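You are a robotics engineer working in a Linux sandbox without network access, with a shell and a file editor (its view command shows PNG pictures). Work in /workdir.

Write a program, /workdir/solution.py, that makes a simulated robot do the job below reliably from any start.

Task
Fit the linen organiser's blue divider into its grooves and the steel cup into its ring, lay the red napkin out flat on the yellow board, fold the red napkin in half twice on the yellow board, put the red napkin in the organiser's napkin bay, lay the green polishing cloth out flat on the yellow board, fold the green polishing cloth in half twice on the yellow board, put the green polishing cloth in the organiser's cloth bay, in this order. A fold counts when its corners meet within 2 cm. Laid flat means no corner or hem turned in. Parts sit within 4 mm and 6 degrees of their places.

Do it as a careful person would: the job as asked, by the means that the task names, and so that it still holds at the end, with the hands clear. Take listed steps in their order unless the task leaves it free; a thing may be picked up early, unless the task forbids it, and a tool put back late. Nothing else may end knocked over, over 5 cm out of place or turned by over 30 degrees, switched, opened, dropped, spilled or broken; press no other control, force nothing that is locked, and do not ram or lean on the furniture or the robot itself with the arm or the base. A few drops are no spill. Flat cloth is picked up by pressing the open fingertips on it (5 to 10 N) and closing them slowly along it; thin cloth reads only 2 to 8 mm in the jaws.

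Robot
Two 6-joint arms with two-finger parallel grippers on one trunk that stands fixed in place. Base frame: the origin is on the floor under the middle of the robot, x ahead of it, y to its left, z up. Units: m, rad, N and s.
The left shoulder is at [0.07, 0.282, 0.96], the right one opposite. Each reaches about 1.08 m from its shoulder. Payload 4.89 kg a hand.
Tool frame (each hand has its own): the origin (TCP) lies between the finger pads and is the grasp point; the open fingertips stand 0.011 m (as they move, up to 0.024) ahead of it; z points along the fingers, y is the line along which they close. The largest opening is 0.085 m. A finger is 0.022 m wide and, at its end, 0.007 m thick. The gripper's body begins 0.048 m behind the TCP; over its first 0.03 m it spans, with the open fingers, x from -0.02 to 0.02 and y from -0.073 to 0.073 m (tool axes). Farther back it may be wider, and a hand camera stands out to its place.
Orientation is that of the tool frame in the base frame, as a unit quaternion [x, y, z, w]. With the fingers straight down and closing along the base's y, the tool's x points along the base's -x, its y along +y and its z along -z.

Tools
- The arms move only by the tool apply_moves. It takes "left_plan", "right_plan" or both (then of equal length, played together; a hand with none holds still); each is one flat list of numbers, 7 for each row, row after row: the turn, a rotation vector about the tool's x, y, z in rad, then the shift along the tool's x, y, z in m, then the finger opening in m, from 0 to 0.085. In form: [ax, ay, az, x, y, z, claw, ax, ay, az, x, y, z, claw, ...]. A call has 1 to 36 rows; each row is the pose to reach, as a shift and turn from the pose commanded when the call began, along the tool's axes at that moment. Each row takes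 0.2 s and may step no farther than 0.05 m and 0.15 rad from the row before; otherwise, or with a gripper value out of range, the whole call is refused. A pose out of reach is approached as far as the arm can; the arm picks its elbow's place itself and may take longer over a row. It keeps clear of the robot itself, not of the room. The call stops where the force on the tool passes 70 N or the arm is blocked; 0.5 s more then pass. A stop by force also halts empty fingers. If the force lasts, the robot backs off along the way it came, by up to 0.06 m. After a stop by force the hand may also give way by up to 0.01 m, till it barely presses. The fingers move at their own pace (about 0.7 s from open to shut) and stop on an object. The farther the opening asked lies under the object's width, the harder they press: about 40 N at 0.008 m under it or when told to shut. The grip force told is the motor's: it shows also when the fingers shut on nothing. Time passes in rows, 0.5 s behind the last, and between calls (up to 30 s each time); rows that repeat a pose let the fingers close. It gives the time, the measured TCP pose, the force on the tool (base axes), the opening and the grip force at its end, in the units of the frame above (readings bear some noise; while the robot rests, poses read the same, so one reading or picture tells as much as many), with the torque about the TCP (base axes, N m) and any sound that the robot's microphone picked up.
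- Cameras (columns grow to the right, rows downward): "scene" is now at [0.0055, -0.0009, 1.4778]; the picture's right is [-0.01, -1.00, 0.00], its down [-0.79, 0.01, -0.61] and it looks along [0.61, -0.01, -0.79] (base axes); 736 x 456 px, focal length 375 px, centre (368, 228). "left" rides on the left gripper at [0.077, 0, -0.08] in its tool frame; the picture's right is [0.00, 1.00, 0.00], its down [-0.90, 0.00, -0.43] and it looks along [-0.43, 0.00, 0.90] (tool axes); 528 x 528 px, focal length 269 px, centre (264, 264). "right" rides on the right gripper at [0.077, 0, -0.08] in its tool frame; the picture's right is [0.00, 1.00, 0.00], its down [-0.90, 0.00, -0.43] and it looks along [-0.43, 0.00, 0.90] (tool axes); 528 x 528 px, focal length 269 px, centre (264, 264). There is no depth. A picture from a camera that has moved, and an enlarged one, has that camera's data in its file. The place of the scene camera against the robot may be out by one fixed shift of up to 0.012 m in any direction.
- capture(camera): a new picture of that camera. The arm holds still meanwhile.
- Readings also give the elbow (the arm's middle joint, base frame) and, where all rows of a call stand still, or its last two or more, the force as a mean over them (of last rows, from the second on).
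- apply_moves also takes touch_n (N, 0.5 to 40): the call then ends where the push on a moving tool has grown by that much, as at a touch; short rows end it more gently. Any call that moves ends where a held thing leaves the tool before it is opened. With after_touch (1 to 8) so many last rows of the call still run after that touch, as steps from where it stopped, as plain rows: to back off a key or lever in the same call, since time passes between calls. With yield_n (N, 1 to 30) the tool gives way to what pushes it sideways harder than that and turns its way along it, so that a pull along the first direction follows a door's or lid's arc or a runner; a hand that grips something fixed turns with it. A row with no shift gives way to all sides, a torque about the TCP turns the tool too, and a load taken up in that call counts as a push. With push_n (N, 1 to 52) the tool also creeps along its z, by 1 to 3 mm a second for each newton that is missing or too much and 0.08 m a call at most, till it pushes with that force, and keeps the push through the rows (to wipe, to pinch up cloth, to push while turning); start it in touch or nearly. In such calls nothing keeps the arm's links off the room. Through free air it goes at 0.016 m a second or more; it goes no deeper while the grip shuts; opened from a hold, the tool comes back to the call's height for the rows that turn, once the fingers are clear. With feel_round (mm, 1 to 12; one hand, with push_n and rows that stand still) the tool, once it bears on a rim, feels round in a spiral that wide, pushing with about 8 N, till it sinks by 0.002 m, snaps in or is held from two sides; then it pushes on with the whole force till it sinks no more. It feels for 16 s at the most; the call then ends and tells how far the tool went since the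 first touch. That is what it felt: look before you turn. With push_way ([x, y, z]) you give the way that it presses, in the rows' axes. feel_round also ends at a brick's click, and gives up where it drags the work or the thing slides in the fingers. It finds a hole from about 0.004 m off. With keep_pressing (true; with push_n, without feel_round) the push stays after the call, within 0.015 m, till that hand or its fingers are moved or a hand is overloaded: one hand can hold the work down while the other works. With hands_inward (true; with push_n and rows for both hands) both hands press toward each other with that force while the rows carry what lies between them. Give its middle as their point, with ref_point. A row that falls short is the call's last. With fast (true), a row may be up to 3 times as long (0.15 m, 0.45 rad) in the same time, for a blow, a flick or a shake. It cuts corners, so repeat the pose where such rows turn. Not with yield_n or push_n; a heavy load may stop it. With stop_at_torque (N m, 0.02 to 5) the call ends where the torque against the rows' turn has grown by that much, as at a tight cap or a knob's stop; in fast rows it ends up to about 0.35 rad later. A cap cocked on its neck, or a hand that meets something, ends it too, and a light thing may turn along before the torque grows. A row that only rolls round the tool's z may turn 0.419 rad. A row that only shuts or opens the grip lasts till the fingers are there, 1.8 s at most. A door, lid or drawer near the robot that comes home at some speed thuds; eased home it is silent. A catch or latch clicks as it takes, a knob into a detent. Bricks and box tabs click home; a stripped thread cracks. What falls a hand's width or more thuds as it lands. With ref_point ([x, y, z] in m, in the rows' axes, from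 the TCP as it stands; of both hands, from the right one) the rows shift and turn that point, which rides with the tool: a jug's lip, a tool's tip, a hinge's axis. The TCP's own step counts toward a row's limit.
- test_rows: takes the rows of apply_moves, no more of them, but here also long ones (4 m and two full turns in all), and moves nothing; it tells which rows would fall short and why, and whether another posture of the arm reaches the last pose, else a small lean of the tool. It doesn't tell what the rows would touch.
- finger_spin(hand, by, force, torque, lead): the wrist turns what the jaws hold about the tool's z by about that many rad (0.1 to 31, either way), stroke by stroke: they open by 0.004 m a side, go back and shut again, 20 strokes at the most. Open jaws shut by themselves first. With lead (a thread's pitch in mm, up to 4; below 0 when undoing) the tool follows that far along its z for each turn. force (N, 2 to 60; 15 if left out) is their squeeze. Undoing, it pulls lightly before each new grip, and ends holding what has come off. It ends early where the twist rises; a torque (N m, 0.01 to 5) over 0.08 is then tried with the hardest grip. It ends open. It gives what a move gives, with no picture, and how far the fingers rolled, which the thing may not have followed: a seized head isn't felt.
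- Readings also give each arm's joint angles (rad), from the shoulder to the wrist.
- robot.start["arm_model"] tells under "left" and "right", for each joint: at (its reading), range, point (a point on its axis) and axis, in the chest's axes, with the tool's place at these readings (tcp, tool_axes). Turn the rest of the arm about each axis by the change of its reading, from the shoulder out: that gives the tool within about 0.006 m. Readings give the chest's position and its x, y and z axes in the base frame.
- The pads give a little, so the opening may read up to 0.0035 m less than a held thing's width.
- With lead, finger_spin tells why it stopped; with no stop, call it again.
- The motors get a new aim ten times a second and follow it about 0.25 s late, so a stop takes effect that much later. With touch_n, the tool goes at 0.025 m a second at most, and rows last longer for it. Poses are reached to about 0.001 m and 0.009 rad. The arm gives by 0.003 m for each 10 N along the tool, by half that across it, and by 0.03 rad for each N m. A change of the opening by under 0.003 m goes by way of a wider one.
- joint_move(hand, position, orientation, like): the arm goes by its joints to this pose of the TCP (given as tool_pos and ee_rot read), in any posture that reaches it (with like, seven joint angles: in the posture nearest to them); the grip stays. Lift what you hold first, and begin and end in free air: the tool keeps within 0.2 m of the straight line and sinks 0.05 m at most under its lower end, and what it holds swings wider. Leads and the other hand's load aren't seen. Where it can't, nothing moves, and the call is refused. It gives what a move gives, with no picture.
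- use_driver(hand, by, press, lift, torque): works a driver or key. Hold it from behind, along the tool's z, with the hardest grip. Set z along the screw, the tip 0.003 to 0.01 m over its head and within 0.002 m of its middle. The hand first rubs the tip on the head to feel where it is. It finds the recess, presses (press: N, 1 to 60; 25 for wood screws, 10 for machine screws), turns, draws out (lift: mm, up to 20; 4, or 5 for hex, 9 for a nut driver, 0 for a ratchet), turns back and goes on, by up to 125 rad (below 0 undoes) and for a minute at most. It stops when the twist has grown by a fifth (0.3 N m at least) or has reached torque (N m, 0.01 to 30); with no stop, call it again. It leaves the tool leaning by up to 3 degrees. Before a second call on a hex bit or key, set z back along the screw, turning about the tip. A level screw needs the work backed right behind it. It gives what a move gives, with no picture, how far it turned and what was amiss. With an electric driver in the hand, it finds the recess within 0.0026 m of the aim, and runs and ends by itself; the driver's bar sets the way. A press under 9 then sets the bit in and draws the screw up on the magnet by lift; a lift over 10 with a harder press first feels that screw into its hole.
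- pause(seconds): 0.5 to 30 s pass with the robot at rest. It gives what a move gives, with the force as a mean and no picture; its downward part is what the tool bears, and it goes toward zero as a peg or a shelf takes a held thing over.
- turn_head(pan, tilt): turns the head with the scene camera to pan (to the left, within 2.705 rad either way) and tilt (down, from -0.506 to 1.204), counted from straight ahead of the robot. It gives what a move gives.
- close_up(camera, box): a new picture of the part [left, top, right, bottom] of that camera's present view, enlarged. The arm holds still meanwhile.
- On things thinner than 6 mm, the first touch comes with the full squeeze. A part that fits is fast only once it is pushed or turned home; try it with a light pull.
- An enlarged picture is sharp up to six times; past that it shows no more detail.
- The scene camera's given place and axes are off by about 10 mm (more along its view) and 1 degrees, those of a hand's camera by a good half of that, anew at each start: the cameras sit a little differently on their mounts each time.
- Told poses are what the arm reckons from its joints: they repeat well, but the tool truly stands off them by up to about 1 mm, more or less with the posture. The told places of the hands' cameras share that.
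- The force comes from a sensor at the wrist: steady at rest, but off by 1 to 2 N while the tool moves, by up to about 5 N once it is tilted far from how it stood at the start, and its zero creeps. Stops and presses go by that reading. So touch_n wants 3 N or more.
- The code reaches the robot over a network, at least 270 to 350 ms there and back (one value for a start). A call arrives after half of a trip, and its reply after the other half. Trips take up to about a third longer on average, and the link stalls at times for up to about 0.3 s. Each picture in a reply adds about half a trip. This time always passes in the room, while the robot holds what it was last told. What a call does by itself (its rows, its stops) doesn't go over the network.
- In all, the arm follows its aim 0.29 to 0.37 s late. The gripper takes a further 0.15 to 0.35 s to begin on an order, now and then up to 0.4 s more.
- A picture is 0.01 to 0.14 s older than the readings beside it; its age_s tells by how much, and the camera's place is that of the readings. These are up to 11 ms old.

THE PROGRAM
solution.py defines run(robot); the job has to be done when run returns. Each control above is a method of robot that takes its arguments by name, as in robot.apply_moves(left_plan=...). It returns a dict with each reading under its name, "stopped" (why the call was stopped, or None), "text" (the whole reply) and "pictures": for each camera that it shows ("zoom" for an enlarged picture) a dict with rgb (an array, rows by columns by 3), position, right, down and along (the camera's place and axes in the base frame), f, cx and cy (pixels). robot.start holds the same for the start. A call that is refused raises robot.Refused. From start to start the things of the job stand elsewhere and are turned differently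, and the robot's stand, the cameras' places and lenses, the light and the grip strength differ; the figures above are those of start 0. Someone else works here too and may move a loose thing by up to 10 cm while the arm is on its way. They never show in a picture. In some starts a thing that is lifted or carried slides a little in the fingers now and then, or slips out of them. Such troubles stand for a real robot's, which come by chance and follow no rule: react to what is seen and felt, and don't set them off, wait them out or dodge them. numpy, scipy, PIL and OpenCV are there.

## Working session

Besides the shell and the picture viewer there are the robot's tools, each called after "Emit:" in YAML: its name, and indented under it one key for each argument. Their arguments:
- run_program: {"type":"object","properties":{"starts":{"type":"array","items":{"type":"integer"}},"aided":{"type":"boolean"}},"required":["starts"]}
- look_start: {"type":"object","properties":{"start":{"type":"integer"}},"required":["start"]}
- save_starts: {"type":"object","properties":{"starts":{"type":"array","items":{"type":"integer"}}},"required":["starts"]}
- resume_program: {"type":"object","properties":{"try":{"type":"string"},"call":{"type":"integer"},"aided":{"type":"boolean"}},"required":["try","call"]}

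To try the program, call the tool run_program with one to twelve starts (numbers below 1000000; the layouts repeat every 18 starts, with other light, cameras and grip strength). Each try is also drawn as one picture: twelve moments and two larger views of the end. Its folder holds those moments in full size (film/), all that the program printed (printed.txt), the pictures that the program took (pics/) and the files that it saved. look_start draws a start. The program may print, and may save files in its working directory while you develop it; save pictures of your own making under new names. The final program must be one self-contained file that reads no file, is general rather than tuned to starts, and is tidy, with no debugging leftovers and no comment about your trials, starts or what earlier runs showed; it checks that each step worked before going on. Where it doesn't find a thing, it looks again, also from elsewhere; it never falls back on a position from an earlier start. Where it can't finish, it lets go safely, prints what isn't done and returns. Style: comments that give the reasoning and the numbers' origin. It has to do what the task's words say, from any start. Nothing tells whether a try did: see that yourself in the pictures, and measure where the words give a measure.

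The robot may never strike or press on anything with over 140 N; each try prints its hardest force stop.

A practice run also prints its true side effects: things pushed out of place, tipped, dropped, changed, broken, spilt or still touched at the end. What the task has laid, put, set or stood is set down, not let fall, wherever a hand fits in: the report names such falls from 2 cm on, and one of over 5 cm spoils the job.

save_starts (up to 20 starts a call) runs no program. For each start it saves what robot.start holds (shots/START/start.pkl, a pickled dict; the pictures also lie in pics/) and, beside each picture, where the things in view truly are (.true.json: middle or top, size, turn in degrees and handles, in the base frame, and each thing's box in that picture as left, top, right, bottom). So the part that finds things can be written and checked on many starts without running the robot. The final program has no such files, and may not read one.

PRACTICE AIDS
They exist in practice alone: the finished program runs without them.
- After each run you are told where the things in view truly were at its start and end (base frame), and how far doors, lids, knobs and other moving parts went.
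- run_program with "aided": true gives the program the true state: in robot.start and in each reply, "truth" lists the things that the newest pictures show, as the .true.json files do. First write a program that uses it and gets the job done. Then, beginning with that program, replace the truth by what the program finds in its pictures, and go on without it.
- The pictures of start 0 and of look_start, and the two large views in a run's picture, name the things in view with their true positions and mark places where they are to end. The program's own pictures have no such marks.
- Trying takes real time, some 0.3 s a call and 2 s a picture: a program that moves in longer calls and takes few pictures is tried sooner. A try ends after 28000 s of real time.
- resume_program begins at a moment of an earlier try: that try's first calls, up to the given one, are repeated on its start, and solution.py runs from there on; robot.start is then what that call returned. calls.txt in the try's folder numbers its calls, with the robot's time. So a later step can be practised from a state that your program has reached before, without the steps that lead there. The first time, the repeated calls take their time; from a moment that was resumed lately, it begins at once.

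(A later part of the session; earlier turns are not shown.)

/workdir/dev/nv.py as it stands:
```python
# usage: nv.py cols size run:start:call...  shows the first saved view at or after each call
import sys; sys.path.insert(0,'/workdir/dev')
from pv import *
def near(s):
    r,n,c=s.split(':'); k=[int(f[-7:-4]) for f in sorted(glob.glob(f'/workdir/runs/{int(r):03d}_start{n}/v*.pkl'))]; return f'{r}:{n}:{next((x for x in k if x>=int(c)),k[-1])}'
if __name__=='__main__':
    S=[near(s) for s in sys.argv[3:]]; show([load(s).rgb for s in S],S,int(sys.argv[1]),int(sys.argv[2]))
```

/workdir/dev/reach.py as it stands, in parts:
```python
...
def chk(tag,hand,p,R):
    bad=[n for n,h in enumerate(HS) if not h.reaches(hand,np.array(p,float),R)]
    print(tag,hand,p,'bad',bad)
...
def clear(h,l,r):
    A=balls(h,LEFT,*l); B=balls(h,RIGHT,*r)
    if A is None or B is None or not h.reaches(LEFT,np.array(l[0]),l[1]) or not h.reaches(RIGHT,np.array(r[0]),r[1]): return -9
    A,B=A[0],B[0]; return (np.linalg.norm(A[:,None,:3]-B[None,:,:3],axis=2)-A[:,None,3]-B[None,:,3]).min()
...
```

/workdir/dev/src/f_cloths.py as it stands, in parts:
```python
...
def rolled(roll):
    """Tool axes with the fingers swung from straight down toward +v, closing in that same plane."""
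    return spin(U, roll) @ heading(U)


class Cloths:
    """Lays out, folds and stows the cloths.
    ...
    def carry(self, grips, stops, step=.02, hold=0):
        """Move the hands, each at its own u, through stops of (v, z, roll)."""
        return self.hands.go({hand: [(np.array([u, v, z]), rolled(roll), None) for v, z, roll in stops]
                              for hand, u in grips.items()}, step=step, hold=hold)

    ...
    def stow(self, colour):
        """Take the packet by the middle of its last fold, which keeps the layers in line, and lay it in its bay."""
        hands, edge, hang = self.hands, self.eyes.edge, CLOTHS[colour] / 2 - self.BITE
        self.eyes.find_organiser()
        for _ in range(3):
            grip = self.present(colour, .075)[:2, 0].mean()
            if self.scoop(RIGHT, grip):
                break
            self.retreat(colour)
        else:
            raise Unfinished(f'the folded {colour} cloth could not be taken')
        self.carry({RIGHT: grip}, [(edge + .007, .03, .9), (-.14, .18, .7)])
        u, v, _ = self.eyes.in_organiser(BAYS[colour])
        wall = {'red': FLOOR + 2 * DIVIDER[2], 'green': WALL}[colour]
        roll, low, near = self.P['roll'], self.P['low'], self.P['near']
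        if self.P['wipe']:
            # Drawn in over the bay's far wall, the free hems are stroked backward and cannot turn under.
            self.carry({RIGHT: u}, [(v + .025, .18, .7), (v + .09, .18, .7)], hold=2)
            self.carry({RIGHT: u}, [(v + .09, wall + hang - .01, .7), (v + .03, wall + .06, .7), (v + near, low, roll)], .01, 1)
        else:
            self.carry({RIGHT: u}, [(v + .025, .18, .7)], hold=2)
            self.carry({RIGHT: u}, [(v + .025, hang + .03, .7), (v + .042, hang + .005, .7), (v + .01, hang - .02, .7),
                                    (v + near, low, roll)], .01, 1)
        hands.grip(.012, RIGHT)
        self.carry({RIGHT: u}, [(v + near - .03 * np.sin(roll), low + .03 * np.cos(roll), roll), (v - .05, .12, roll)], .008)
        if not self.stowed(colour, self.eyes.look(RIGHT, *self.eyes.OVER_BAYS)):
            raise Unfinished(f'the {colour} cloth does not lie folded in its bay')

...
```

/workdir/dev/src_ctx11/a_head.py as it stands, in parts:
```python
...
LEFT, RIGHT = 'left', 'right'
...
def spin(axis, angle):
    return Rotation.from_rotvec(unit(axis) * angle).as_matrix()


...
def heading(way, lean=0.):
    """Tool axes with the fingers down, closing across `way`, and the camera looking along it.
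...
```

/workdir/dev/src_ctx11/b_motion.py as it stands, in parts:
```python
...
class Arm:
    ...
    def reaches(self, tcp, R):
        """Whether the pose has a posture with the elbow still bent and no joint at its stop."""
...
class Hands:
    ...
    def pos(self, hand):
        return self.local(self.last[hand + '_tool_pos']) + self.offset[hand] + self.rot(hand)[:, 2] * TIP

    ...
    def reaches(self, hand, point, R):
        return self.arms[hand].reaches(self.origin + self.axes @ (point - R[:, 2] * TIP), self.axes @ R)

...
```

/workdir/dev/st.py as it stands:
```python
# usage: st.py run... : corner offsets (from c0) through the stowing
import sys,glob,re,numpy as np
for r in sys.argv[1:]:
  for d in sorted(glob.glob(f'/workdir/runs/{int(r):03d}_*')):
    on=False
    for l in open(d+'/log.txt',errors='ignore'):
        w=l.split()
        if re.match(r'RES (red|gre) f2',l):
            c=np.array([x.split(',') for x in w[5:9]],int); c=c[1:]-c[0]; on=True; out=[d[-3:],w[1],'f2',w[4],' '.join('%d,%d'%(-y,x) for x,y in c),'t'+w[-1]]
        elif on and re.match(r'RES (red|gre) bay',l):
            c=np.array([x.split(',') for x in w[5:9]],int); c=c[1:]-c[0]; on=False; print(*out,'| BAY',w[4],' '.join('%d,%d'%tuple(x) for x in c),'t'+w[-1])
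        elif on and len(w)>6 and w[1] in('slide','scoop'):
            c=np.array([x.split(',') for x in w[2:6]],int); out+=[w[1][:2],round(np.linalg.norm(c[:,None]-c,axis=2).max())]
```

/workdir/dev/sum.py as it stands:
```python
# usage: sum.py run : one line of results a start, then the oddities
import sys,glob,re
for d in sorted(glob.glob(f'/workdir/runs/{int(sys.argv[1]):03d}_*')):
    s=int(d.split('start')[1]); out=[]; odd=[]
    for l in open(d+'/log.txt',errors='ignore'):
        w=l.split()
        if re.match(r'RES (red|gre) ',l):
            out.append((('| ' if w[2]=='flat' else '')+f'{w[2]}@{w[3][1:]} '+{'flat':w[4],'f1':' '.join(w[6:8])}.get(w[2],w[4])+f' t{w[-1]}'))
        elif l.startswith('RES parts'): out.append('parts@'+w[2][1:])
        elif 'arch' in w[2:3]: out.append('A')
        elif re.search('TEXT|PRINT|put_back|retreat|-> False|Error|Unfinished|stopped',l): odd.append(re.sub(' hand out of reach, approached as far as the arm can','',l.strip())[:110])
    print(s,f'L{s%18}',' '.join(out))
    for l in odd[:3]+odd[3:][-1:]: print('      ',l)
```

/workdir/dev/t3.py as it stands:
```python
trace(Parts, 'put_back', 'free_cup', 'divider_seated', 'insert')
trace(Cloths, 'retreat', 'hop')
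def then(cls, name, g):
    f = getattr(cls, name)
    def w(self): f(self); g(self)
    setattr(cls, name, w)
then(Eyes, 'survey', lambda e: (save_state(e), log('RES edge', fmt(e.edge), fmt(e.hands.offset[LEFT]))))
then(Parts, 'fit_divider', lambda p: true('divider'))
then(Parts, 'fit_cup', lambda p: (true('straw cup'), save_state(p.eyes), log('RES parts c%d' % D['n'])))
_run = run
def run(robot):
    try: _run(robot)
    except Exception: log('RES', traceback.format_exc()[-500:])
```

```bash
cd /workdir/dev; python3 - <<'E'
from reach import *
for v,z in ((.214,.16),(.204,.16),(.204,.132)):
    for r in (.9,1.,1.1,1.2): chk('r%.2f'%r,RIGHT,(.26,v,z),spin(U,r)@heading(U))
E
python3 - <<'E'
p='/workdir/dev/src/f_cloths.py'; s=open(p).read()
s=s.replace("""            self.carry({RIGHT: u}, [(v + .025, .18, .7), (v + .09, .18, .7)], hold=2)
            self.carry({RIGHT: u}, [(v + .09, wall + hang - .01, .7), (v + .03, wall + .06, .7), (v + near, low, roll)], .01, 1)
""","""            lean = next((lean for lean in (.7, .9) if hands.reaches(RIGHT, np.array([u, v + .085, .16]), rolled(lean))), 1.1)
            self.carry({RIGHT: u}, [(v - .02, .18, .7), (v + .085, wall + hang + .02, lean)], hold=2)
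            self.carry({RIGHT: u}, [(v + .085, wall + hang - .015, lean), (v + .03, wall + .06, .7), (v + near, low, roll)], .01, 1)
""")
open(p,'w').write(s)
E
./mk.sh dbg.py hooks.py t3.py
```

```text
r0.90 right (0.26, 0.214, 0.16) bad [8, 10]
r1.00 right (0.26, 0.214, 0.16) bad [8, 10]
r1.10 right (0.26, 0.214, 0.16) bad [8, 10]
r1.20 right (0.26, 0.214, 0.16) bad [8, 10]
r0.90 right (0.26, 0.204, 0.16) bad [8, 10]
r1.00 right (0.26, 0.204, 0.16) bad []
r1.10 right (0.26, 0.204, 0.16) bad []
r1.20 right (0.26, 0.204, 0.16) bad []
r0.90 right (0.26, 0.204, 0.132) bad [8, 10]
r1.00 right (0.26, 0.204, 0.132) bad []
r1.10 right (0.26, 0.204, 0.132) bad []
r1.20 right (0.26, 0.204, 0.132) bad []
ok
```

```bash
cd /workdir/dev; python3 - <<'E'
p='/workdir/dev/src/f_cloths.py'; s=open(p).read()
s=s.replace("""            self.carry({RIGHT: u}, [(v + .085, wall + hang - .015, lean), (v + .03""","""            self.carry({RIGHT: u}, [(hands.pos(RIGHT)[1] - .002, wall + hang - .015, lean), (v + .03""")
open(p,'w').write(s)
E
cat >> t3.py <<'E'
_stow = Cloths.stow
def stow(self, colour):
    VERB.append(1)
    try: _stow(self, colour)
    finally: VERB.clear()
Cloths.stow = stow
E
./mk.sh dbg.py hooks.py t3.py
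```

```text
ok
```

Emit:
run_program:
  starts: [176,180,182,183,184,185,187,188,190,192,195,196]
  aided: true

```text
start 176: the program ran to its end; ended at 336 s after 136 calls; force stops 0; side effects: red napkin on the floor; picture: runs/076_start176/film.png
truly, at the start (base frame, m): divider middle [0.866, 0.052, 0.773], turned -47.0 degrees; straw cup middle [0.788, 0.214, 0.775], turned -17.0 degrees; red napkin middle [0.467, 0.05, 0.738], its own corners [[0.296, 0.069, 0.71], [0.47, -0.106, 0.698], [0.638, 0.038, 0.747], [0.473, 0.224, 0.74]], 98% lying open; yellow board top [0.721, -0.081, 0.744], turned -45.0 degrees; organiser's napkin bay top [0.87, -0.3, 0.745], turned -45.0 degrees; green polishing cloth middle [0.609, 0.184, 0.741], its own corners [[0.419, 0.199, 0.738], [0.585, 0.0, 0.746], [0.789, 0.166, 0.741], [0.623, 0.366, 0.741]], 100% lying open; organiser's cloth bay top [0.993, -0.177, 0.745], turned -45.0 degrees
truly, at the end (base frame, m): divider middle [0.932, -0.238, 0.772], turned -45.0 degrees; straw cup middle [0.952, -0.053, 0.78], turned -27.0 degrees; red napkin middle [0.529, -0.104, 0.008], its own corners [[0.478, -0.079, 0.003], [0.624, -0.228, 0.001], [0.653, -0.067, 0.003], [0.425, 0.018, 0.001]], 56% lying open; yellow board top [0.721, -0.081, 0.744], turned -45.0 degrees; organiser's napkin bay top [0.87, -0.3, 0.745], turned -45.0 degrees; green polishing cloth middle [0.607, 0.182, 0.741], its own corners [[0.418, 0.198, 0.735], [0.583, -0.001, 0.747], [0.787, 0.164, 0.741], [0.621, 0.364, 0.741]], 100% lying open; organiser's cloth bay top [0.993, -0.177, 0.745], turned -45.0 degrees; linen organiser middle [0.91, -0.217, 0.757], turned -45.0 degrees
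Stopped: the red cloth was not found. Not done: lay out the red cloth, fold the red cloth, fold again the red cloth, put away the red cloth, lay out the green cloth, fold the green cloth, fold again the green cloth, put away the green cloth.

start 180: the program ran to its end; ended at 840 s after 313 calls; force stops 0; side effects: none; picture: runs/076_start180/film.png
truly, at the start (base frame, m): divider middle [0.856, 0.049, 0.773], turned -47.0 degrees; straw cup middle [0.77, 0.16, 0.775], turned 129.0 degrees; red napkin middle [0.476, 0.061, 0.739], its own corners [[0.304, 0.094, 0.717], [0.448, -0.091, 0.698], [0.644, 0.02, 0.747], [0.512, 0.231, 0.741]], 100% lying open; yellow board top [0.721, -0.081, 0.744], turned -45.0 degrees; organiser's napkin bay top [0.87, -0.3, 0.745], turned -45.0 degrees; green polishing cloth middle [0.612, 0.219, 0.739], its own corners [[0.43, 0.203, 0.715], [0.611, 0.035, 0.745], [0.792, 0.225, 0.741], [0.616, 0.388, 0.709]], 100% lying open; organiser's cloth bay top [0.993, -0.177, 0.745], turned -45.0 degrees; measure leaflet middle [0.956, 0.459, 0.873], turned 45.0 degrees
truly, at the end (base frame, m): divider middle [0.932, -0.238, 0.772], turned -45.0 degrees; straw cup middle [0.952, -0.054, 0.78], turned 117.0 degrees; red napkin middle [0.865, -0.321, 0.763], its own corners [[0.855, -0.248, 0.747], [0.874, -0.247, 0.748], [0.856, -0.239, 0.747], [0.857, -0.254, 0.746]], 25% lying open; yellow board top [0.721, -0.081, 0.744], turned -45.0 degrees; organiser's napkin bay top [0.87, -0.3, 0.745], turned -45.0 degrees; green polishing cloth middle [0.967, -0.209, 0.759], its own corners [[0.961, -0.141, 0.746], [0.945, -0.15, 0.748], [0.905, -0.153, 0.746], [0.924, -0.169, 0.746]], 18% lying open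; organiser's cloth bay top [0.993, -0.177, 0.745], turned -45.0 degrees; linen organiser middle [0.91, -0.217, 0.757], turned -45.0 degrees

start 182: the program ran to its end; ended at 533 s after 213 calls; force stops 0; side effects: none; picture: runs/076_start182/film.png
truly, at the start (base frame, m): divider middle [0.832, 0.082, 0.773], turned -40.0 degrees; straw cup middle [0.745, 0.177, 0.775], turned 142.0 degrees; red napkin middle [0.439, 0.084, 0.739], its own corners [[0.259, 0.099, 0.727], [0.435, -0.075, 0.702], [0.61, 0.069, 0.748], [0.449, 0.258, 0.741]], 100% lying open; yellow board top [0.686, -0.045, 0.744], turned -45.0 degrees; organiser's napkin bay top [0.834, -0.264, 0.745], turned -45.0 degrees; green polishing cloth middle [0.578, 0.249, 0.739], its own corners [[0.409, 0.26, 0.698], [0.542, 0.069, 0.741], [0.756, 0.22, 0.741], [0.603, 0.429, 0.732]], 100% lying open; organiser's cloth bay top [0.957, -0.141, 0.745], turned -45.0 degrees; measure leaflet middle [0.92, 0.494, 0.873], turned 45.0 degrees; divider rest middle [0.832, 0.082, 0.75], turned -40.0 degrees; valve spring middle [0.969, 0.134, 0.763], turned 135.0 degrees; linen organiser middle [0.875, -0.182, 0.757], turned -45.0 degrees
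truly, at the end (base frame, m): divider middle [0.896, -0.203, 0.772], turned -45.0 degrees; straw cup middle [0.917, -0.018, 0.78], turned 132.0 degrees; red napkin middle [0.819, -0.292, 0.755], its own corners [[0.817, -0.213, 0.746], [0.821, -0.214, 0.746], [0.829, -0.204, 0.746], [0.823, -0.229, 0.745]], 27% lying open; yellow board top [0.686, -0.045, 0.744], turned -45.0 degrees; organiser's napkin bay top [0.834, -0.264, 0.745], turned -45.0 degrees; green polishing cloth middle [0.577, 0.249, 0.739], its own corners [[0.411, 0.258, 0.695], [0.54, 0.068, 0.741], [0.755, 0.218, 0.741], [0.603, 0.428, 0.732]], 100% lying open; organiser's cloth bay top [0.957, -0.141, 0.745], turned -45.0 degrees; linen organiser middle [0.875, -0.182, 0.757], turned -45.0 degrees
Stopped: the red cloth does not lie folded in its bay. Not done: put away the red cloth, lay out the green cloth, fold the green cloth, fold again the green cloth, put away the green cloth.

start 183: the program ran to its end; ended at 854 s after 317 calls; force stops 0; side effects: none; picture: runs/076_start183/film.png
truly, at the start (base frame, m): divider middle [0.796, 0.122, 0.773], turned -44.0 degrees; straw cup middle [0.684, 0.228, 0.775], turned 147.0 degrees; red napkin middle [0.421, 0.115, 0.74], its own corners [[0.251, 0.095, 0.709], [0.443, -0.061, 0.74], [0.592, 0.143, 0.746], [0.39, 0.287, 0.74]], 100% lying open; yellow board top [0.651, -0.01, 0.744], turned -45.0 degrees; organiser's napkin bay top [0.799, -0.229, 0.745], turned -45.0 degrees; green polishing cloth middle [0.553, 0.311, 0.738], its own corners [[0.377, 0.292, 0.707], [0.549, 0.128, 0.742], [0.733, 0.314, 0.741], [0.562, 0.476, 0.703]], 98% lying open; organiser's cloth bay top [0.922, -0.106, 0.745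], turned -45.0 degrees; linen organiser middle [0.84, -0.147, 0.757], turned -45.0 degrees
truly, at the end (base frame, m): divider middle [0.862, -0.168, 0.772], turned -45.0 degrees; straw cup middle [0.881, 0.016, 0.78], turned 153.0 degrees; red napkin middle [0.791, -0.247, 0.75], its own corners [[0.78, -0.169, 0.747], [0.793, -0.164, 0.747], [0.782, -0.159, 0.748], [0.782, -0.171, 0.746]], 30% lying open; yellow board top [0.651, -0.01, 0.744], turned -45.0 degrees; organiser's napkin bay top [0.8, -0.229, 0.745], turned -45.0 degrees; green polishing cloth middle [0.917, -0.103, 0.751], its own corners [[0.924, -0.007, 0.746], [0.902, -0.027, 0.749], [0.882, -0.029, 0.762], [0.932, -0.014, 0.746]], 30% lying open; organiser's cloth bay top [0.923, -0.106, 0.745], turned -45.0 degrees; linen organiser middle [0.84, -0.147, 0.757], turned -45.0 degrees

start 184: the program ran to its end; ended at 788 s after 305 calls; force stops 0; side effects: none; picture: runs/076_start184/film.png
truly, at the start (base frame, m): divider middle [0.794, 0.06, 0.773], turned -46.0 degrees; straw cup middle [0.697, 0.147, 0.775], turned 146.0 degrees; red napkin middle [0.44, 0.053, 0.741], its own corners [[0.257, 0.052, 0.741], [0.434, -0.124, 0.74], [0.614, 0.053, 0.745], [0.437, 0.228, 0.741]], 100% lying open; yellow board top [0.651, -0.081, 0.744], turned -45.0 degrees; organiser's napkin bay top [0.799, -0.3, 0.745], turned -45.0 degrees; green polishing cloth middle [0.549, 0.229, 0.739], its own corners [[0.387, 0.23, 0.69], [0.514, 0.048, 0.741], [0.727, 0.202, 0.741], [0.571, 0.402, 0.718]], 99% lying open; organiser's cloth bay top [0.922, -0.177, 0.745], turned -45.0 degrees; divider rest middle [0.794, 0.06, 0.75], turned -46.0 degrees
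truly, at the end (base frame, m): divider middle [0.861, -0.237, 0.772], turned -45.0 degrees; straw cup middle [0.88, -0.054, 0.78], turned 133.0 degrees; red napkin middle [0.792, -0.319, 0.754], its own corners [[0.785, -0.244, 0.747], [0.792, -0.236, 0.746], [0.785, -0.231, 0.748], [0.789, -0.251, 0.745]], 29% lying open; yellow board top [0.651, -0.081, 0.744], turned -45.0 degrees; organiser's napkin bay top [0.799, -0.3, 0.745], turned -45.0 degrees; green polishing cloth middle [0.927, -0.187, 0.75], its own corners [[0.927, -0.096, 0.747], [0.927, -0.103, 0.749], [0.921, -0.103, 0.75], [0.93, -0.101, 0.746]], 28% lying open; organiser's cloth bay top [0.922, -0.177, 0.745], turned -45.0 degrees; linen organiser middle [0.84, -0.217, 0.757], turned -45.0 degrees

start 185: the program ran to its end; ended at 746 s after 290 calls; force stops 0; side effects: none; picture: runs/076_start185/film.png
truly, at the start (base frame, m): divider middle [0.833, -0.058, 0.773], turned -44.0 degrees; straw cup middle [0.792, 0.057, 0.775], turned -61.0 degrees; red napkin middle [0.436, -0.057, 0.739], its own corners [[0.256, -0.037, 0.73], [0.433, -0.208, 0.694], [0.607, -0.079, 0.748], [0.452, 0.116, 0.741]], 100% lying open; yellow board top [0.686, -0.187, 0.744], turned -45.0 degrees; organiser's napkin bay top [0.834, -0.406, 0.745], turned -45.0 degrees; green polishing cloth middle [0.574, 0.106, 0.74], its own corners [[0.385, 0.086, 0.733], [0.585, -0.077, 0.747], [0.754, 0.123, 0.741], [0.567, 0.275, 0.708]], 100% lying open; organiser's cloth bay top [0.957, -0.283, 0.745], turned -45.0 degrees; linen organiser middle [0.875, -0.324, 0.757], turned -45.0 degrees
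truly, at the end (base frame, m): divider middle [0.896, -0.346, 0.772], turned -45.0 degrees; straw cup middle [0.916, -0.16, 0.78], turned -78.0 degrees; red napkin middle [0.824, -0.429, 0.752], its own corners [[0.82, -0.35, 0.746], [0.83, -0.344, 0.746], [0.824, -0.342, 0.749], [0.82, -0.357, 0.746]], 28% lying open; yellow board top [0.686, -0.187, 0.744], turned -45.0 degrees; organiser's napkin bay top [0.834, -0.406, 0.745], turned -45.0 degrees; green polishing cloth middle [0.959, -0.288, 0.75], its own corners [[0.956, -0.197, 0.747], [0.958, -0.205, 0.749], [0.95, -0.204, 0.75], [0.96, -0.203, 0.746]], 28% lying open; organiser's cloth bay top [0.958, -0.283, 0.745], turned -45.0 degrees; linen organiser middle [0.875, -0.324, 0.757], turned -45.0 degrees

start 187: the program ran to its end; ended at 637 s after 239 calls; force stops 0; side effects: none; picture: runs/076_start187/film.png
truly, at the start (base frame, m): divider middle [0.829, -0.052, 0.773], turned -42.0 degrees; straw cup middle [0.739, 0.035, 0.775], turned 137.0 degrees; red napkin middle [0.437, -0.04, 0.739], its own corners [[0.266, -0.015, 0.711], [0.409, -0.199, 0.705], [0.606, -0.074, 0.749], [0.467, 0.133, 0.741]], 100% lying open; yellow board top [0.686, -0.187, 0.744], turned -45.0 degrees; organiser's napkin bay top [0.834, -0.406, 0.745], turned -45.0 degrees; green polishing cloth middle [0.591, 0.119, 0.74], its own corners [[0.413, 0.13, 0.707], [0.561, -0.063, 0.742], [0.771, 0.095, 0.741], [0.61, 0.292, 0.717]], 100% lying open; organiser's cloth bay top [0.957, -0.283, 0.745], turned -45.0 degrees
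truly, at the end (base frame, m): divider middle [0.896, -0.344, 0.772], turned -45.0 degrees; straw cup middle [0.917, -0.159, 0.78], turned 127.0 degrees; red napkin middle [0.83, -0.432, 0.751], its own corners [[0.826, -0.349, 0.747], [0.829, -0.348, 0.747], [0.826, -0.35, 0.757], [0.829, -0.356, 0.746]], 28% lying open; yellow board top [0.686, -0.187, 0.744], turned -45.0 degrees; organiser's napkin bay top [0.834, -0.406, 0.745], turned -45.0 degrees; green polishing cloth middle [0.691, -0.193, 0.745], its own corners [[0.501, -0.191, 0.745], [0.707, -0.315, 0.745], [0.872, -0.201, 0.745], [0.693, -0.012, 0.745]], 100% lying open; organiser's cloth bay top [0.957, -0.283, 0.745], turned -45.0 degrees; linen organiser middle [0.875, -0.323, 0.757], turned -45.0 degrees
Stopped: the green cloth would not lie flat on the board. Not done: lay out the green cloth, fold the green cloth, fold again the green cloth, put away the green cloth.

start 188: the program ran to its end; ended at 832 s after 316 calls; force stops 0; side effects: none; picture: runs/076_start188/film.png
truly, at the start (base frame, m): divider middle [0.911, 0.092, 0.773], turned -51.0 degrees; straw cup middle [0.788, 0.189, 0.775], turned 136.0 degrees; red napkin middle [0.517, 0.116, 0.74], its own corners [[0.341, 0.119, 0.717], [0.5, -0.06, 0.739], [0.69, 0.106, 0.741], [0.527, 0.288, 0.729]], 100% lying open; yellow board top [0.757, -0.045, 0.744], turned -45.0 degrees; organiser's napkin bay top [0.905, -0.264, 0.745], turned -45.0 degrees; green polishing cloth middle [0.656, 0.266, 0.739], its own corners [[0.473, 0.259, 0.716], [0.647, 0.082, 0.742], [0.837, 0.263, 0.741], [0.666, 0.436, 0.71]], 100% lying open; organiser's cloth bay top [1.028, -0.141, 0.745], turned -45.0 degrees
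truly, at the end (base frame, m): divider middle [0.968, -0.203, 0.772], turned -45.0 degrees; straw cup middle [0.988, -0.017, 0.78], turned 125.0 degrees; red napkin middle [0.903, -0.276, 0.755], its own corners [[0.88, -0.217, 0.746], [0.886, -0.22, 0.746], [0.911, -0.194, 0.759], [0.87, -0.24, 0.746]], 26% lying open; yellow board top [0.757, -0.045, 0.744], turned -45.0 degrees; organiser's napkin bay top [0.905, -0.264, 0.745], turned -45.0 degrees; green polishing cloth middle [1.035, -0.149, 0.75], its own corners [[1.033, -0.058, 0.748], [1.036, -0.067, 0.75], [1.029, -0.065, 0.752], [1.034, -0.063, 0.746]], 27% lying open; organiser's cloth bay top [1.028, -0.141, 0.745], turned -45.0 degrees; linen organiser middle [0.946, -0.182, 0.757], turned -45.0 degrees

start 190: the program ran to its end; ended at 838 s after 312 calls; force stops 0; side effects: none; picture: runs/076_start190/film.png
truly, at the start (base frame, m): divider middle [0.873, 0.197, 0.773], turned -35.0 degrees; straw cup middle [0.781, 0.291, 0.775], turned 131.0 degrees; red napkin middle [0.486, 0.181, 0.74], its own corners [[0.324, 0.174, 0.699], [0.504, 0.006, 0.732], [0.657, 0.204, 0.747], [0.459, 0.354, 0.74]], 100% lying open; yellow board top [0.721, 0.061, 0.744], turned -45.0 degrees; organiser's napkin bay top [0.87, -0.158, 0.745], turned -45.0 degrees; green polishing cloth middle [0.616, 0.353, 0.74], its own corners [[0.426, 0.345, 0.734], [0.615, 0.169, 0.746], [0.797, 0.359, 0.741], [0.61, 0.532, 0.724]], 100% lying open; organiser's cloth bay top [0.993, -0.035, 0.745], turned -45.0 degrees; linen organiser middle [0.91, -0.076, 0.757], turned -45.0 degrees; divider rest middle [0.873, 0.197, 0.75], turned -35.0 degrees
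truly, at the end (base frame, m): divider middle [0.932, -0.097, 0.772], turned -45.0 degrees; straw cup middle [0.95, 0.088, 0.78], turned 134.0 degrees; red napkin middle [0.861, -0.182, 0.751], its own corners [[0.863, -0.1, 0.747], [0.867, -0.104, 0.749], [0.854, -0.094, 0.748], [0.868, -0.107, 0.746]], 29% lying open; yellow board top [0.721, 0.061, 0.744], turned -45.0 degrees; organiser's napkin bay top [0.87, -0.158, 0.745], turned -45.0 degrees; green polishing cloth middle [0.975, -0.058, 0.76], its own corners [[0.91, -0.023, 0.746], [0.941, -0.042, 0.746], [0.926, -0.03, 0.746], [0.926, -0.04, 0.746]], 21% lying open; organiser's cloth bay top [0.993, -0.035, 0.745], turned -45.0 degrees; linen organiser middle [0.91, -0.076, 0.757], turned -45.0 degrees
Stopped: the green cloth does not lie folded in its bay. Not done: put away the green cloth.

start 192: the program ran to its end; ended at 841 s after 313 calls; force stops 0; side effects: none; picture: runs/076_start192/film.png
truly, at the start (base frame, m): divider middle [0.795, 0.131, 0.773], turned -45.0 degrees; straw cup middle [0.759, 0.242, 0.775], turned -103.0 degrees; red napkin middle [0.402, 0.125, 0.739], its own corners [[0.22, 0.147, 0.735], [0.391, -0.031, 0.699], [0.573, 0.101, 0.748], [0.421, 0.298, 0.741]], 100% lying open; yellow board top [0.651, -0.01, 0.744], turned -45.0 degrees; organiser's napkin bay top [0.799, -0.229, 0.745], turned -45.0 degrees; green polishing cloth middle [0.574, 0.277, 0.741], its own corners [[0.384, 0.278, 0.742], [0.566, 0.093, 0.749], [0.756, 0.274, 0.741], [0.573, 0.459, 0.736]], 100% lying open; organiser's cloth bay top [0.922, -0.106, 0.745], turned -45.0 degrees; linen organiser middle [0.84, -0.147, 0.757], turned -45.0 degrees; divider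 rest middle [0.795, 0.131, 0.75], turned -45.0 degrees
truly, at the end (base frame, m): divider middle [0.861, -0.168, 0.772], turned -45.0 degrees; straw cup middle [0.881, 0.017, 0.78], turned -96.0 degrees; red napkin middle [0.797, -0.255, 0.752], its own corners [[0.804, -0.177, 0.749], [0.803, -0.17, 0.749], [0.791, -0.168, 0.75], [0.794, -0.186, 0.746]], 29% lying open; yellow board top [0.651, -0.01, 0.744], turned -45.0 degrees; organiser's napkin bay top [0.799, -0.229, 0.745], turned -45.0 degrees; green polishing cloth middle [0.92, -0.109, 0.75], its own corners [[0.926, -0.016, 0.747], [0.934, -0.025, 0.749], [0.903, -0.025, 0.746], [0.922, -0.025, 0.746]], 29% lying open; organiser's cloth bay top [0.922, -0.106, 0.745], turned -45.0 degrees; linen organiser middle [0.84, -0.147, 0.757], turned -45.0 degrees

start 195: the program ran to its end; ended at 816 s after 316 calls; force stops 0; side effects: none; picture: runs/076_start195/film.png
truly, at the start (base frame, m): divider middle [0.795, 0.131, 0.773], turned -45.0 degrees; straw cup middle [0.694, 0.227, 0.775], turned 135.0 degrees; red napkin middle [0.384, 0.131, 0.737], its own corners [[0.214, 0.138, 0.705], [0.395, -0.032, 0.708], [0.556, 0.133, 0.741], [0.382, 0.298, 0.719]], 96% lying open; yellow board top [0.651, -0.01, 0.744], turned -45.0 degrees; organiser's napkin bay top [0.799, -0.229, 0.745], turned -45.0 degrees; green polishing cloth middle [0.533, 0.282, 0.739], its own corners [[0.35, 0.28, 0.715], [0.519, 0.098, 0.742], [0.713, 0.275, 0.741], [0.541, 0.46, 0.722]], 100% lying open; organiser's cloth bay top [0.922, -0.106, 0.745], turned -45.0 degrees; linen organiser middle [0.84, -0.147, 0.757], turned -45.0 degrees; divider rest middle [0.795, 0.131, 0.75],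 turned -45.0 degrees
truly, at the end (base frame, m): divider middle [0.861, -0.169, 0.773], turned -45.0 degrees; straw cup middle [0.882, 0.016, 0.78], turned 141.0 degrees; red napkin middle [0.796, -0.246, 0.75], its own corners [[0.806, -0.161, 0.746], [0.809, -0.165, 0.747], [0.8, -0.165, 0.748], [0.796, -0.211, 0.746]], 28% lying open; yellow board top [0.651, -0.01, 0.744], turned -45.0 degrees; organiser's napkin bay top [0.799, -0.229, 0.745], turned -45.0 degrees; green polishing cloth middle [0.879, -0.138, 0.78], its own corners [[0.848, -0.104, 0.747], [0.848, -0.117, 0.749], [0.84, -0.104, 0.747], [0.849, -0.107, 0.746]], 18% lying open; organiser's cloth bay top [0.922, -0.106, 0.745], turned -45.0 degrees; linen organiser middle [0.84, -0.147, 0.757], turned -45.0 degrees
Stopped: the green cloth does not lie folded in its bay. Not done: put away the green cloth.

start 196: the program ran to its end; ended at 806 s after 317 calls; force stops 0; side effects: none; picture: runs/076_start196/film.png
truly, at the start (base frame, m): divider middle [0.761, 0.025, 0.773], turned -43.0 degrees; straw cup middle [0.657, 0.113, 0.775], turned 131.0 degrees; red napkin middle [0.361, 0.035, 0.739], its own corners [[0.179, 0.032, 0.733], [0.358, -0.141, 0.731], [0.534, 0.035, 0.741], [0.358, 0.208, 0.73]], 100% lying open; yellow board top [0.615, -0.116, 0.744], turned -45.0 degrees; organiser's napkin bay top [0.764, -0.335, 0.745], turned -45.0 degrees; green polishing cloth middle [0.511, 0.171, 0.741], its own corners [[0.32, 0.162, 0.739], [0.511, -0.013, 0.747], [0.692, 0.177, 0.741], [0.503, 0.351, 0.73]], 100% lying open; organiser's cloth bay top [0.887, -0.212, 0.745], turned -45.0 degrees; linen organiser middle [0.804, -0.253, 0.757], turned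 -45.0 degrees; divider rest middle [0.761, 0.025, 0.75], turned -43.0 degrees
truly, at the end (base frame, m): divider middle [0.824, -0.273, 0.772], turned -45.0 degrees; straw cup middle [0.846, -0.088, 0.78], turned 117.0 degrees; red napkin middle [0.761, -0.359, 0.758], its own corners [[0.747, -0.286, 0.746], [0.765, -0.28, 0.746], [0.766, -0.276, 0.749], [0.745, -0.299, 0.746]], 26% lying open; yellow board top [0.615, -0.116, 0.744], turned -45.0 degrees; organiser's napkin bay top [0.764, -0.335, 0.745], turned -45.0 degrees; green polishing cloth middle [0.871, -0.23, 0.752], its own corners [[0.865, -0.14, 0.747], [0.874, -0.149, 0.749], [0.844, -0.152, 0.746], [0.874, -0.143, 0.746]], 28% lying open; organiser's cloth bay top [0.887, -0.212, 0.745], turned -45.0 degrees; linen organiser middle [0.804, -0.253, 0.757], turned -45.0 degrees
```

```bash
cd /workdir/dev; python3 sum.py 76; sed -i 's/(-y,x) for x,y in c),.t.+w\[-1\]\]/(x,y) for x,y in c),"t"+w[-1]]/' st.py; python3 st.py 76; cat pk.py
```

```text
176 L14 parts@112 | flat@135 111 t-715
       PRINT Stopped: the red cloth was not found. Not done: lay out the red cloth, fold the red cloth, fold again th
180 L0 parts@112 | flat@145 241 t8 f1@171 -3,1 2,1 t16 f2@190 8 t34 bay@213 20 t40 | flat@238 256 t7 f1@264 5,-4 1,8 t17 f2@283 19 t34 bay@312 57 t52
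       c299 TEXT stopped in row 2 (right hand): the held thing left the tool; the commanded pose is now the measured 
182 L2 parts@112 | flat@144 249 t3 f1@170 -1,3 -4,-1 t16 f2@189 6 t37 bay@212 26 t42
       PRINT Stopped: the red cloth does not lie folded in its bay. Not done: put away the red cloth, lay out the gre
183 L3 parts@116 | flat@149 248 t4 f1@175 1,-1 -1,6 t16 f2@194 9 t32 bay@217 14 t26 | flat@242 256 t7 f1@268 6,-3 1,7 t16 f2@287 15 t35 bay@316 55 t27
       c303 TEXT stopped in row 2 (right hand): the held thing left the tool; the commanded pose is now the measured 
184 L4 parts@111 | flat@137 247 t4 f1@163 1,1 -1,3 t17 f2@182 7 t30 bay@205 21 t29 | flat@230 256 t8 f1@256 1,0 -1,3 t17 f2@275 7 t41 bay@304 10 t29
185 L5 parts@90 | flat@122 249 t3 f1@148 0,0 -2,4 t16 f2@167 7 t32 bay@190 16 t31 | flat@215 258 t7 f1@241 0,1 -2,4 t16 f2@260 7 t34 bay@289 11 t29
       c38 TEXT left: row 12 (row 12: joint 3 at its end (1 is at the shoulder); short by 0.012 m and 0.0 rad)
187 L7 parts@112 | flat@145 243 t9 f1@171 -1,-1 0,0 t16 f2@190 11 t31 bay@213 13 t26 | flat@238 201 t15
       c38 TEXT left: row 12 (row 12: joint 3 at its end (1 is at the shoulder); short by 0.01 m and 0.0 rad)
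       c79 TEXT left: row 3 (row 3: joint 3 at its end (1 is at the shoulder); short by 0.019 m and 0.0 rad)
       PRINT Stopped: the green cloth would not lie flat on the board. Not done: lay out the green cloth, fold the gr
188 L8 parts@111 | flat@148 246 t5 f1@174 -2,1 -1,-2 t15 f2@193 8 t26 bay@216 63 t32 | flat@241 252 t13 f1@267 3,-1 0,3 t16 f2@286 8 t40 bay@315 10 t33
       c79 TEXT left: row 3 (row 3: joint 3 at its end (1 is at the shoulder); short by 0.01 m and 0.0 rad)
190 L10 parts@111 | flat@144 249 t5 f1@170 0,0 -1,4 t16 f2@189 11 t42 bay@212 19 t28 | flat@237 240 t11 f1@263 3,-8 -11,6 t18 f2@282 19 t35 bay@311 36 t39
       c268 TEXT stopped in row 2 (right hand): the held thing left the tool; the commanded pose is now the measured 
       c298 TEXT stopped in row 2 (right hand): the held thing left the tool; the commanded pose is now the measured 
       PRINT Stopped: the green cloth does not lie folded in its bay. Not done: put away the green cloth.
192 L12 parts@113 | flat@146 247 t8 f1@172 0,0 -1,4 t16 f2@191 9 t40 bay@214 19 t26 | flat@238 260 t2 f1@264 4,-4 1,6 t16 f2@283 9 t35 bay@312 31 t29
195 L15 parts@115 | flat@148 249 t4 f1@174 -1,-2 -2,1 t15 f2@193 7 t33 bay@216 51 t28 | flat@241 254 t7 f1@267 4,-4 0,7 t16 f2@286 15 t33 bay@315 15 t97
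       c232 TEXT stopped in row 2 (left hand): the held thing left the tool; the commanded pose is now the measured o
       PRINT Stopped: the green cloth does not lie folded in its bay. Not done: put away the green cloth.
196 L16 parts@111 | flat@144 245 t5 f1@176 -1,1 -2,-1 t16 f2@195 10 t34 bay@218 31 t42 | flat@242 259 t5 f1@268 2,-1 1,2 t16 f2@287 8 t34 bay@316 31 t31
180 red f2 8 3,-4 2,-8 -1,-4 t34 sl 12 sc 13 | BAY 20 13,15 -6,7 5,-2 t40
180 gre f2 19 6,-3 -6,-10 4,5 t34 sl 22 sl 22 sc 40 | BAY 57 -5,-18 -32,-48 -7,-46 t52
182 red f2 6 -1,-5 -2,-5 -1,-2 t37 sl 8 sc 12 | BAY 26 3,2 2,14 15,-8 t42
183 red f2 9 7,1 0,-2 2,1 t32 sl 9 sc 9 | BAY 14 6,12 -5,8 3,0 t26
183 gre f2 15 8,-9 1,-11 3,4 t35 sl 19 sl 21 sc 36 | BAY 55 -1,-30 -14,-46 11,0 t27
184 red f2 7 2,1 -4,-1 -2,0 t30 sl 9 sc 12 | BAY 21 -1,10 -10,9 7,-3 t29
184 gre f2 7 4,-4 3,-4 1,0 t41 sl 7 sl 6 sc 10 | BAY 10 5,-5 1,-9 6,-2 t29
185 red f2 7 -2,-2 -5,-4 0,-2 t32 sl 8 sc 10 | BAY 16 3,12 -3,9 5,-5 t31
185 gre f2 7 4,-4 0,-4 0,0 t34 sl 7 sl 8 sc 10 | BAY 11 7,-5 1,-9 7,-2 t29
187 red f2 11 0,0 -1,-5 1,-2 t31 sl 11 sc 14 | BAY 13 1,3 0,-1 7,-3 t26
188 red f2 8 -2,1 1,-5 1,-4 t26 sl 9 sc 11 | BAY 63 6,2 5,38 9,-24 t32
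188 gre f2 8 8,-2 5,0 2,2 t40 sl 8 sl 9 sc 10 | BAY 10 9,-5 2,-8 5,-3 t33
190 red f2 11 0,-5 -5,-8 1,-2 t42 sl 16 sc 18 | BAY 19 6,0 -10,-2 9,-2 t28
190 gre f2 19 10,-14 8,-9 9,2 t35 sl 18 sl 20 sc 24 | BAY 36 36,9 17,7 24,0 t39
192 red f2 9 -1,-2 -5,-4 2,-2 t40 sl 12 sc 15 | BAY 19 -5,4 -15,-3 0,-13 t26
192 gre f2 9 5,-1 0,-5 3,2 t35 sl 11 sl 11 sc 26 | BAY 31 12,-1 -10,-22 3,-9 t29
195 red f2 7 2,-1 -2,-5 3,-2 t33 sl 7 sc 8 | BAY 51 5,-1 -1,-8 28,-43 t28
195 gre f2 15 5,-7 -1,-11 4,3 t33 sl 17 sl 18 sc 23 | BAY 15 10,-9 -5,-6 3,-1 t97
196 red f2 10 4,1 1,-2 -1,-3 t34 sl 7 sc 11 | BAY 31 9,17 7,21 8,-10 t42
196 gre f2 8 4,-4 2,-5 2,1 t34 sl 8 sl 10 sc 13 | BAY 31 13,0 -6,-24 9,4 t31
# usage: pk.py run... : plan views of the packets after f2 / in the bay
import sys,re; sys.path.insert(0,'/workdir/dev')
from nv import *
S=[]
for r in sys.argv[3:]:
  for d in sorted(glob.glob(f'/workdir/runs/{int(r):03d}_*')):
    for l in open(d+'/log.txt',errors='ignore'):
        m=re.match(r'RES (%s) (%s) c(\d+)'%(sys.argv[1],sys.argv[2]),l)
        if m: S.append((m[1],near(f"{r}:{d.split('start')[1]}:{m[3]}")))
ims=[]
for col,s in S:
    v=load(s); t=v.T['red napkin' if col=='red' else 'green polishing cloth']; H=.105 if 'f1' not in sys.argv[2] and 'flat' not in sys.argv[2] else .16; st=H/150
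    m=v.loc(t['centre']); im=v.plan(v.rgb,.008,m,H,st)[::-1].astype(np.uint8).copy()
    for i,c in enumerate(v.loc(t['own_corners'])):
        q=v.cast(v.pixels(c[None]),.008)[0]; cv2.putText(im,str(i),(int((q[0]-m[0]+H)/st)-3,int((H-q[1]+m[1])/st)+3),0,.35,(0,0,255),1)
    ims.append(im)
show(ims,[s for _,s in S],min(6,len(S)),260)
```

```bash
cd /workdir/dev; python3 pk.py red bay 76; cp /tmp/m.png /tmp/a.png; python3 pk.py gre bay 76; cp /tmp/m.png /tmp/b.png; python3 - <<'E'
import cv2,numpy as np
a,b=cv2.imread('/tmp/a.png'),cv2.imread('/tmp/b.png'); cv2.imwrite('/tmp/m.png',np.vstack([a,b]))
E
grep -A22 "RES red f2" ../runs/076_start188/log.txt | cut -c1-150 | head -16; grep -A22 "RES gre f2" ../runs/076_start180/log.txt | cut -c1-150; grep -A40 "RES parts" ../runs/076_start176/log.txt | cut -c1-150
```

```text
RES red f2 c193 8 0,2 -2,3 1,-3 1,-2 top 26
  c203 slide 26,-71,2 24,-70,3 28,-76,8 27,-76,1 top 17
     seen 9,-195 141,-202 150,-72 24,-68
  c209 scoop 26,-80,2 24,-79,3 24,-90,6 29,-85,1 top 20 r 3.3
  c210 carry 23,-124,73 24,-122,74 29,-114,88 26,-125,76 top 197 r 2.2
  c211 carry 209,54,80 210,55,81 215,62,95 210,52,83 top 204 r 2.2
  c212 carry 209,-34,2 215,-33,1 215,4,11 217,-58,2 top 65 r 2.2
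  c214 carry 209,-34,2 215,-32,2 215,4,15 218,-57,2 top 32
RES red bay c216 63 -5,-4 1,-2 0,34 4,-28 top 32
     seen -414,50 -156,-3 -88,259 -347,295
  c222 sweep -396,56,-3 -153,38,0 -83,244,-3 -334,313,-3 top 22 l 4.4
  c225 sweep -300,-27,-3 -48,-11,3 -42,236,-3 -301,237,-3 top 15
 584 c226 hop [-176.3,11.6,0.0] -0.2532 -1 ((0 -0.005 0.04) (0.05933 -0.02 0.04) (0.08933 -0.045 0.012) (0.09433 -0.05 0.004)) -> True
     seen -309,-36 -38,-8 -46,232 -311,233
  c232 slide -310,-114,-3 -53,-137,5 -19,113,1 -275,147,-3 top 14
     seen -320,-122 -47,-135 -22,111 -285,145
RES gre f2 c283 19 -1,2 5,-1 -7,-8 3,7 top 34
  c293 slide 23,-76,2 29,-79,4 14,-89,3 26,-71,1 top 32
     seen 12,-212 158,-210 167,-69 26,-72
     c299 TEXT stopped in row 2 (right hand): the held thing left the tool; the commanded pose is now the measured one
  c299 slide 17,-63,2 22,-67,4 9,-77,4 21,-59,1 top 31
     seen -5,-200 151,-199 161,-61 19,-61
  c305 scoop 18,-71,2 18,-84,4 0,-100,4 23,-68,1 top 28 r 4.1
  c306 carry 28,-143,62 14,-124,89 -2,-132,110 55,-157,53 top 194 r 3.7
  c307 carry 218,206,48 204,223,75 188,216,96 245,192,39 top 180 r 3.7
  c308 carry 207,190,3 203,171,5 180,146,3 212,186,2 top 62 r 3.7
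  c310 carry 211,124,2 206,108,11 190,65,28 213,70,2 top 134
RES gre bay c312 57 11,28 6,10 -21,-20 4,-18 top 52
RES parts c112
     seen -404,-178 -159,-180 -139,21 -388,-13
  c121 slide -407,-189,-64 -160,-188,-77 -143,-5,4 -389,9,-4 top 4
     seen -401,-179 -153,-178 -140,-4 -387,-15
  c126 sweep -410,-181,-68 -162,-182,-91 -147,-57,8 -370,4,-3 top 17 l 2.0
  c129 sweep -248,-190,-126 -9,-182,-82 -41,-17,8 -286,-57,-3 top 10
 324 c130 hop [-171.9,-53.0,0.0] -0.07701 1 ((0 0.005 0.055) (0.07 0.025 0.055) (0.105 0.005 0.012) (0.11 0.005 0.004)) -> True
RES red flat c135 111 175 top -715
PRINT Stopped: the red cloth was not found. Not done: lay out the red cloth, fold the red cloth, fold again the red cloth, put away the red cloth, lay
```

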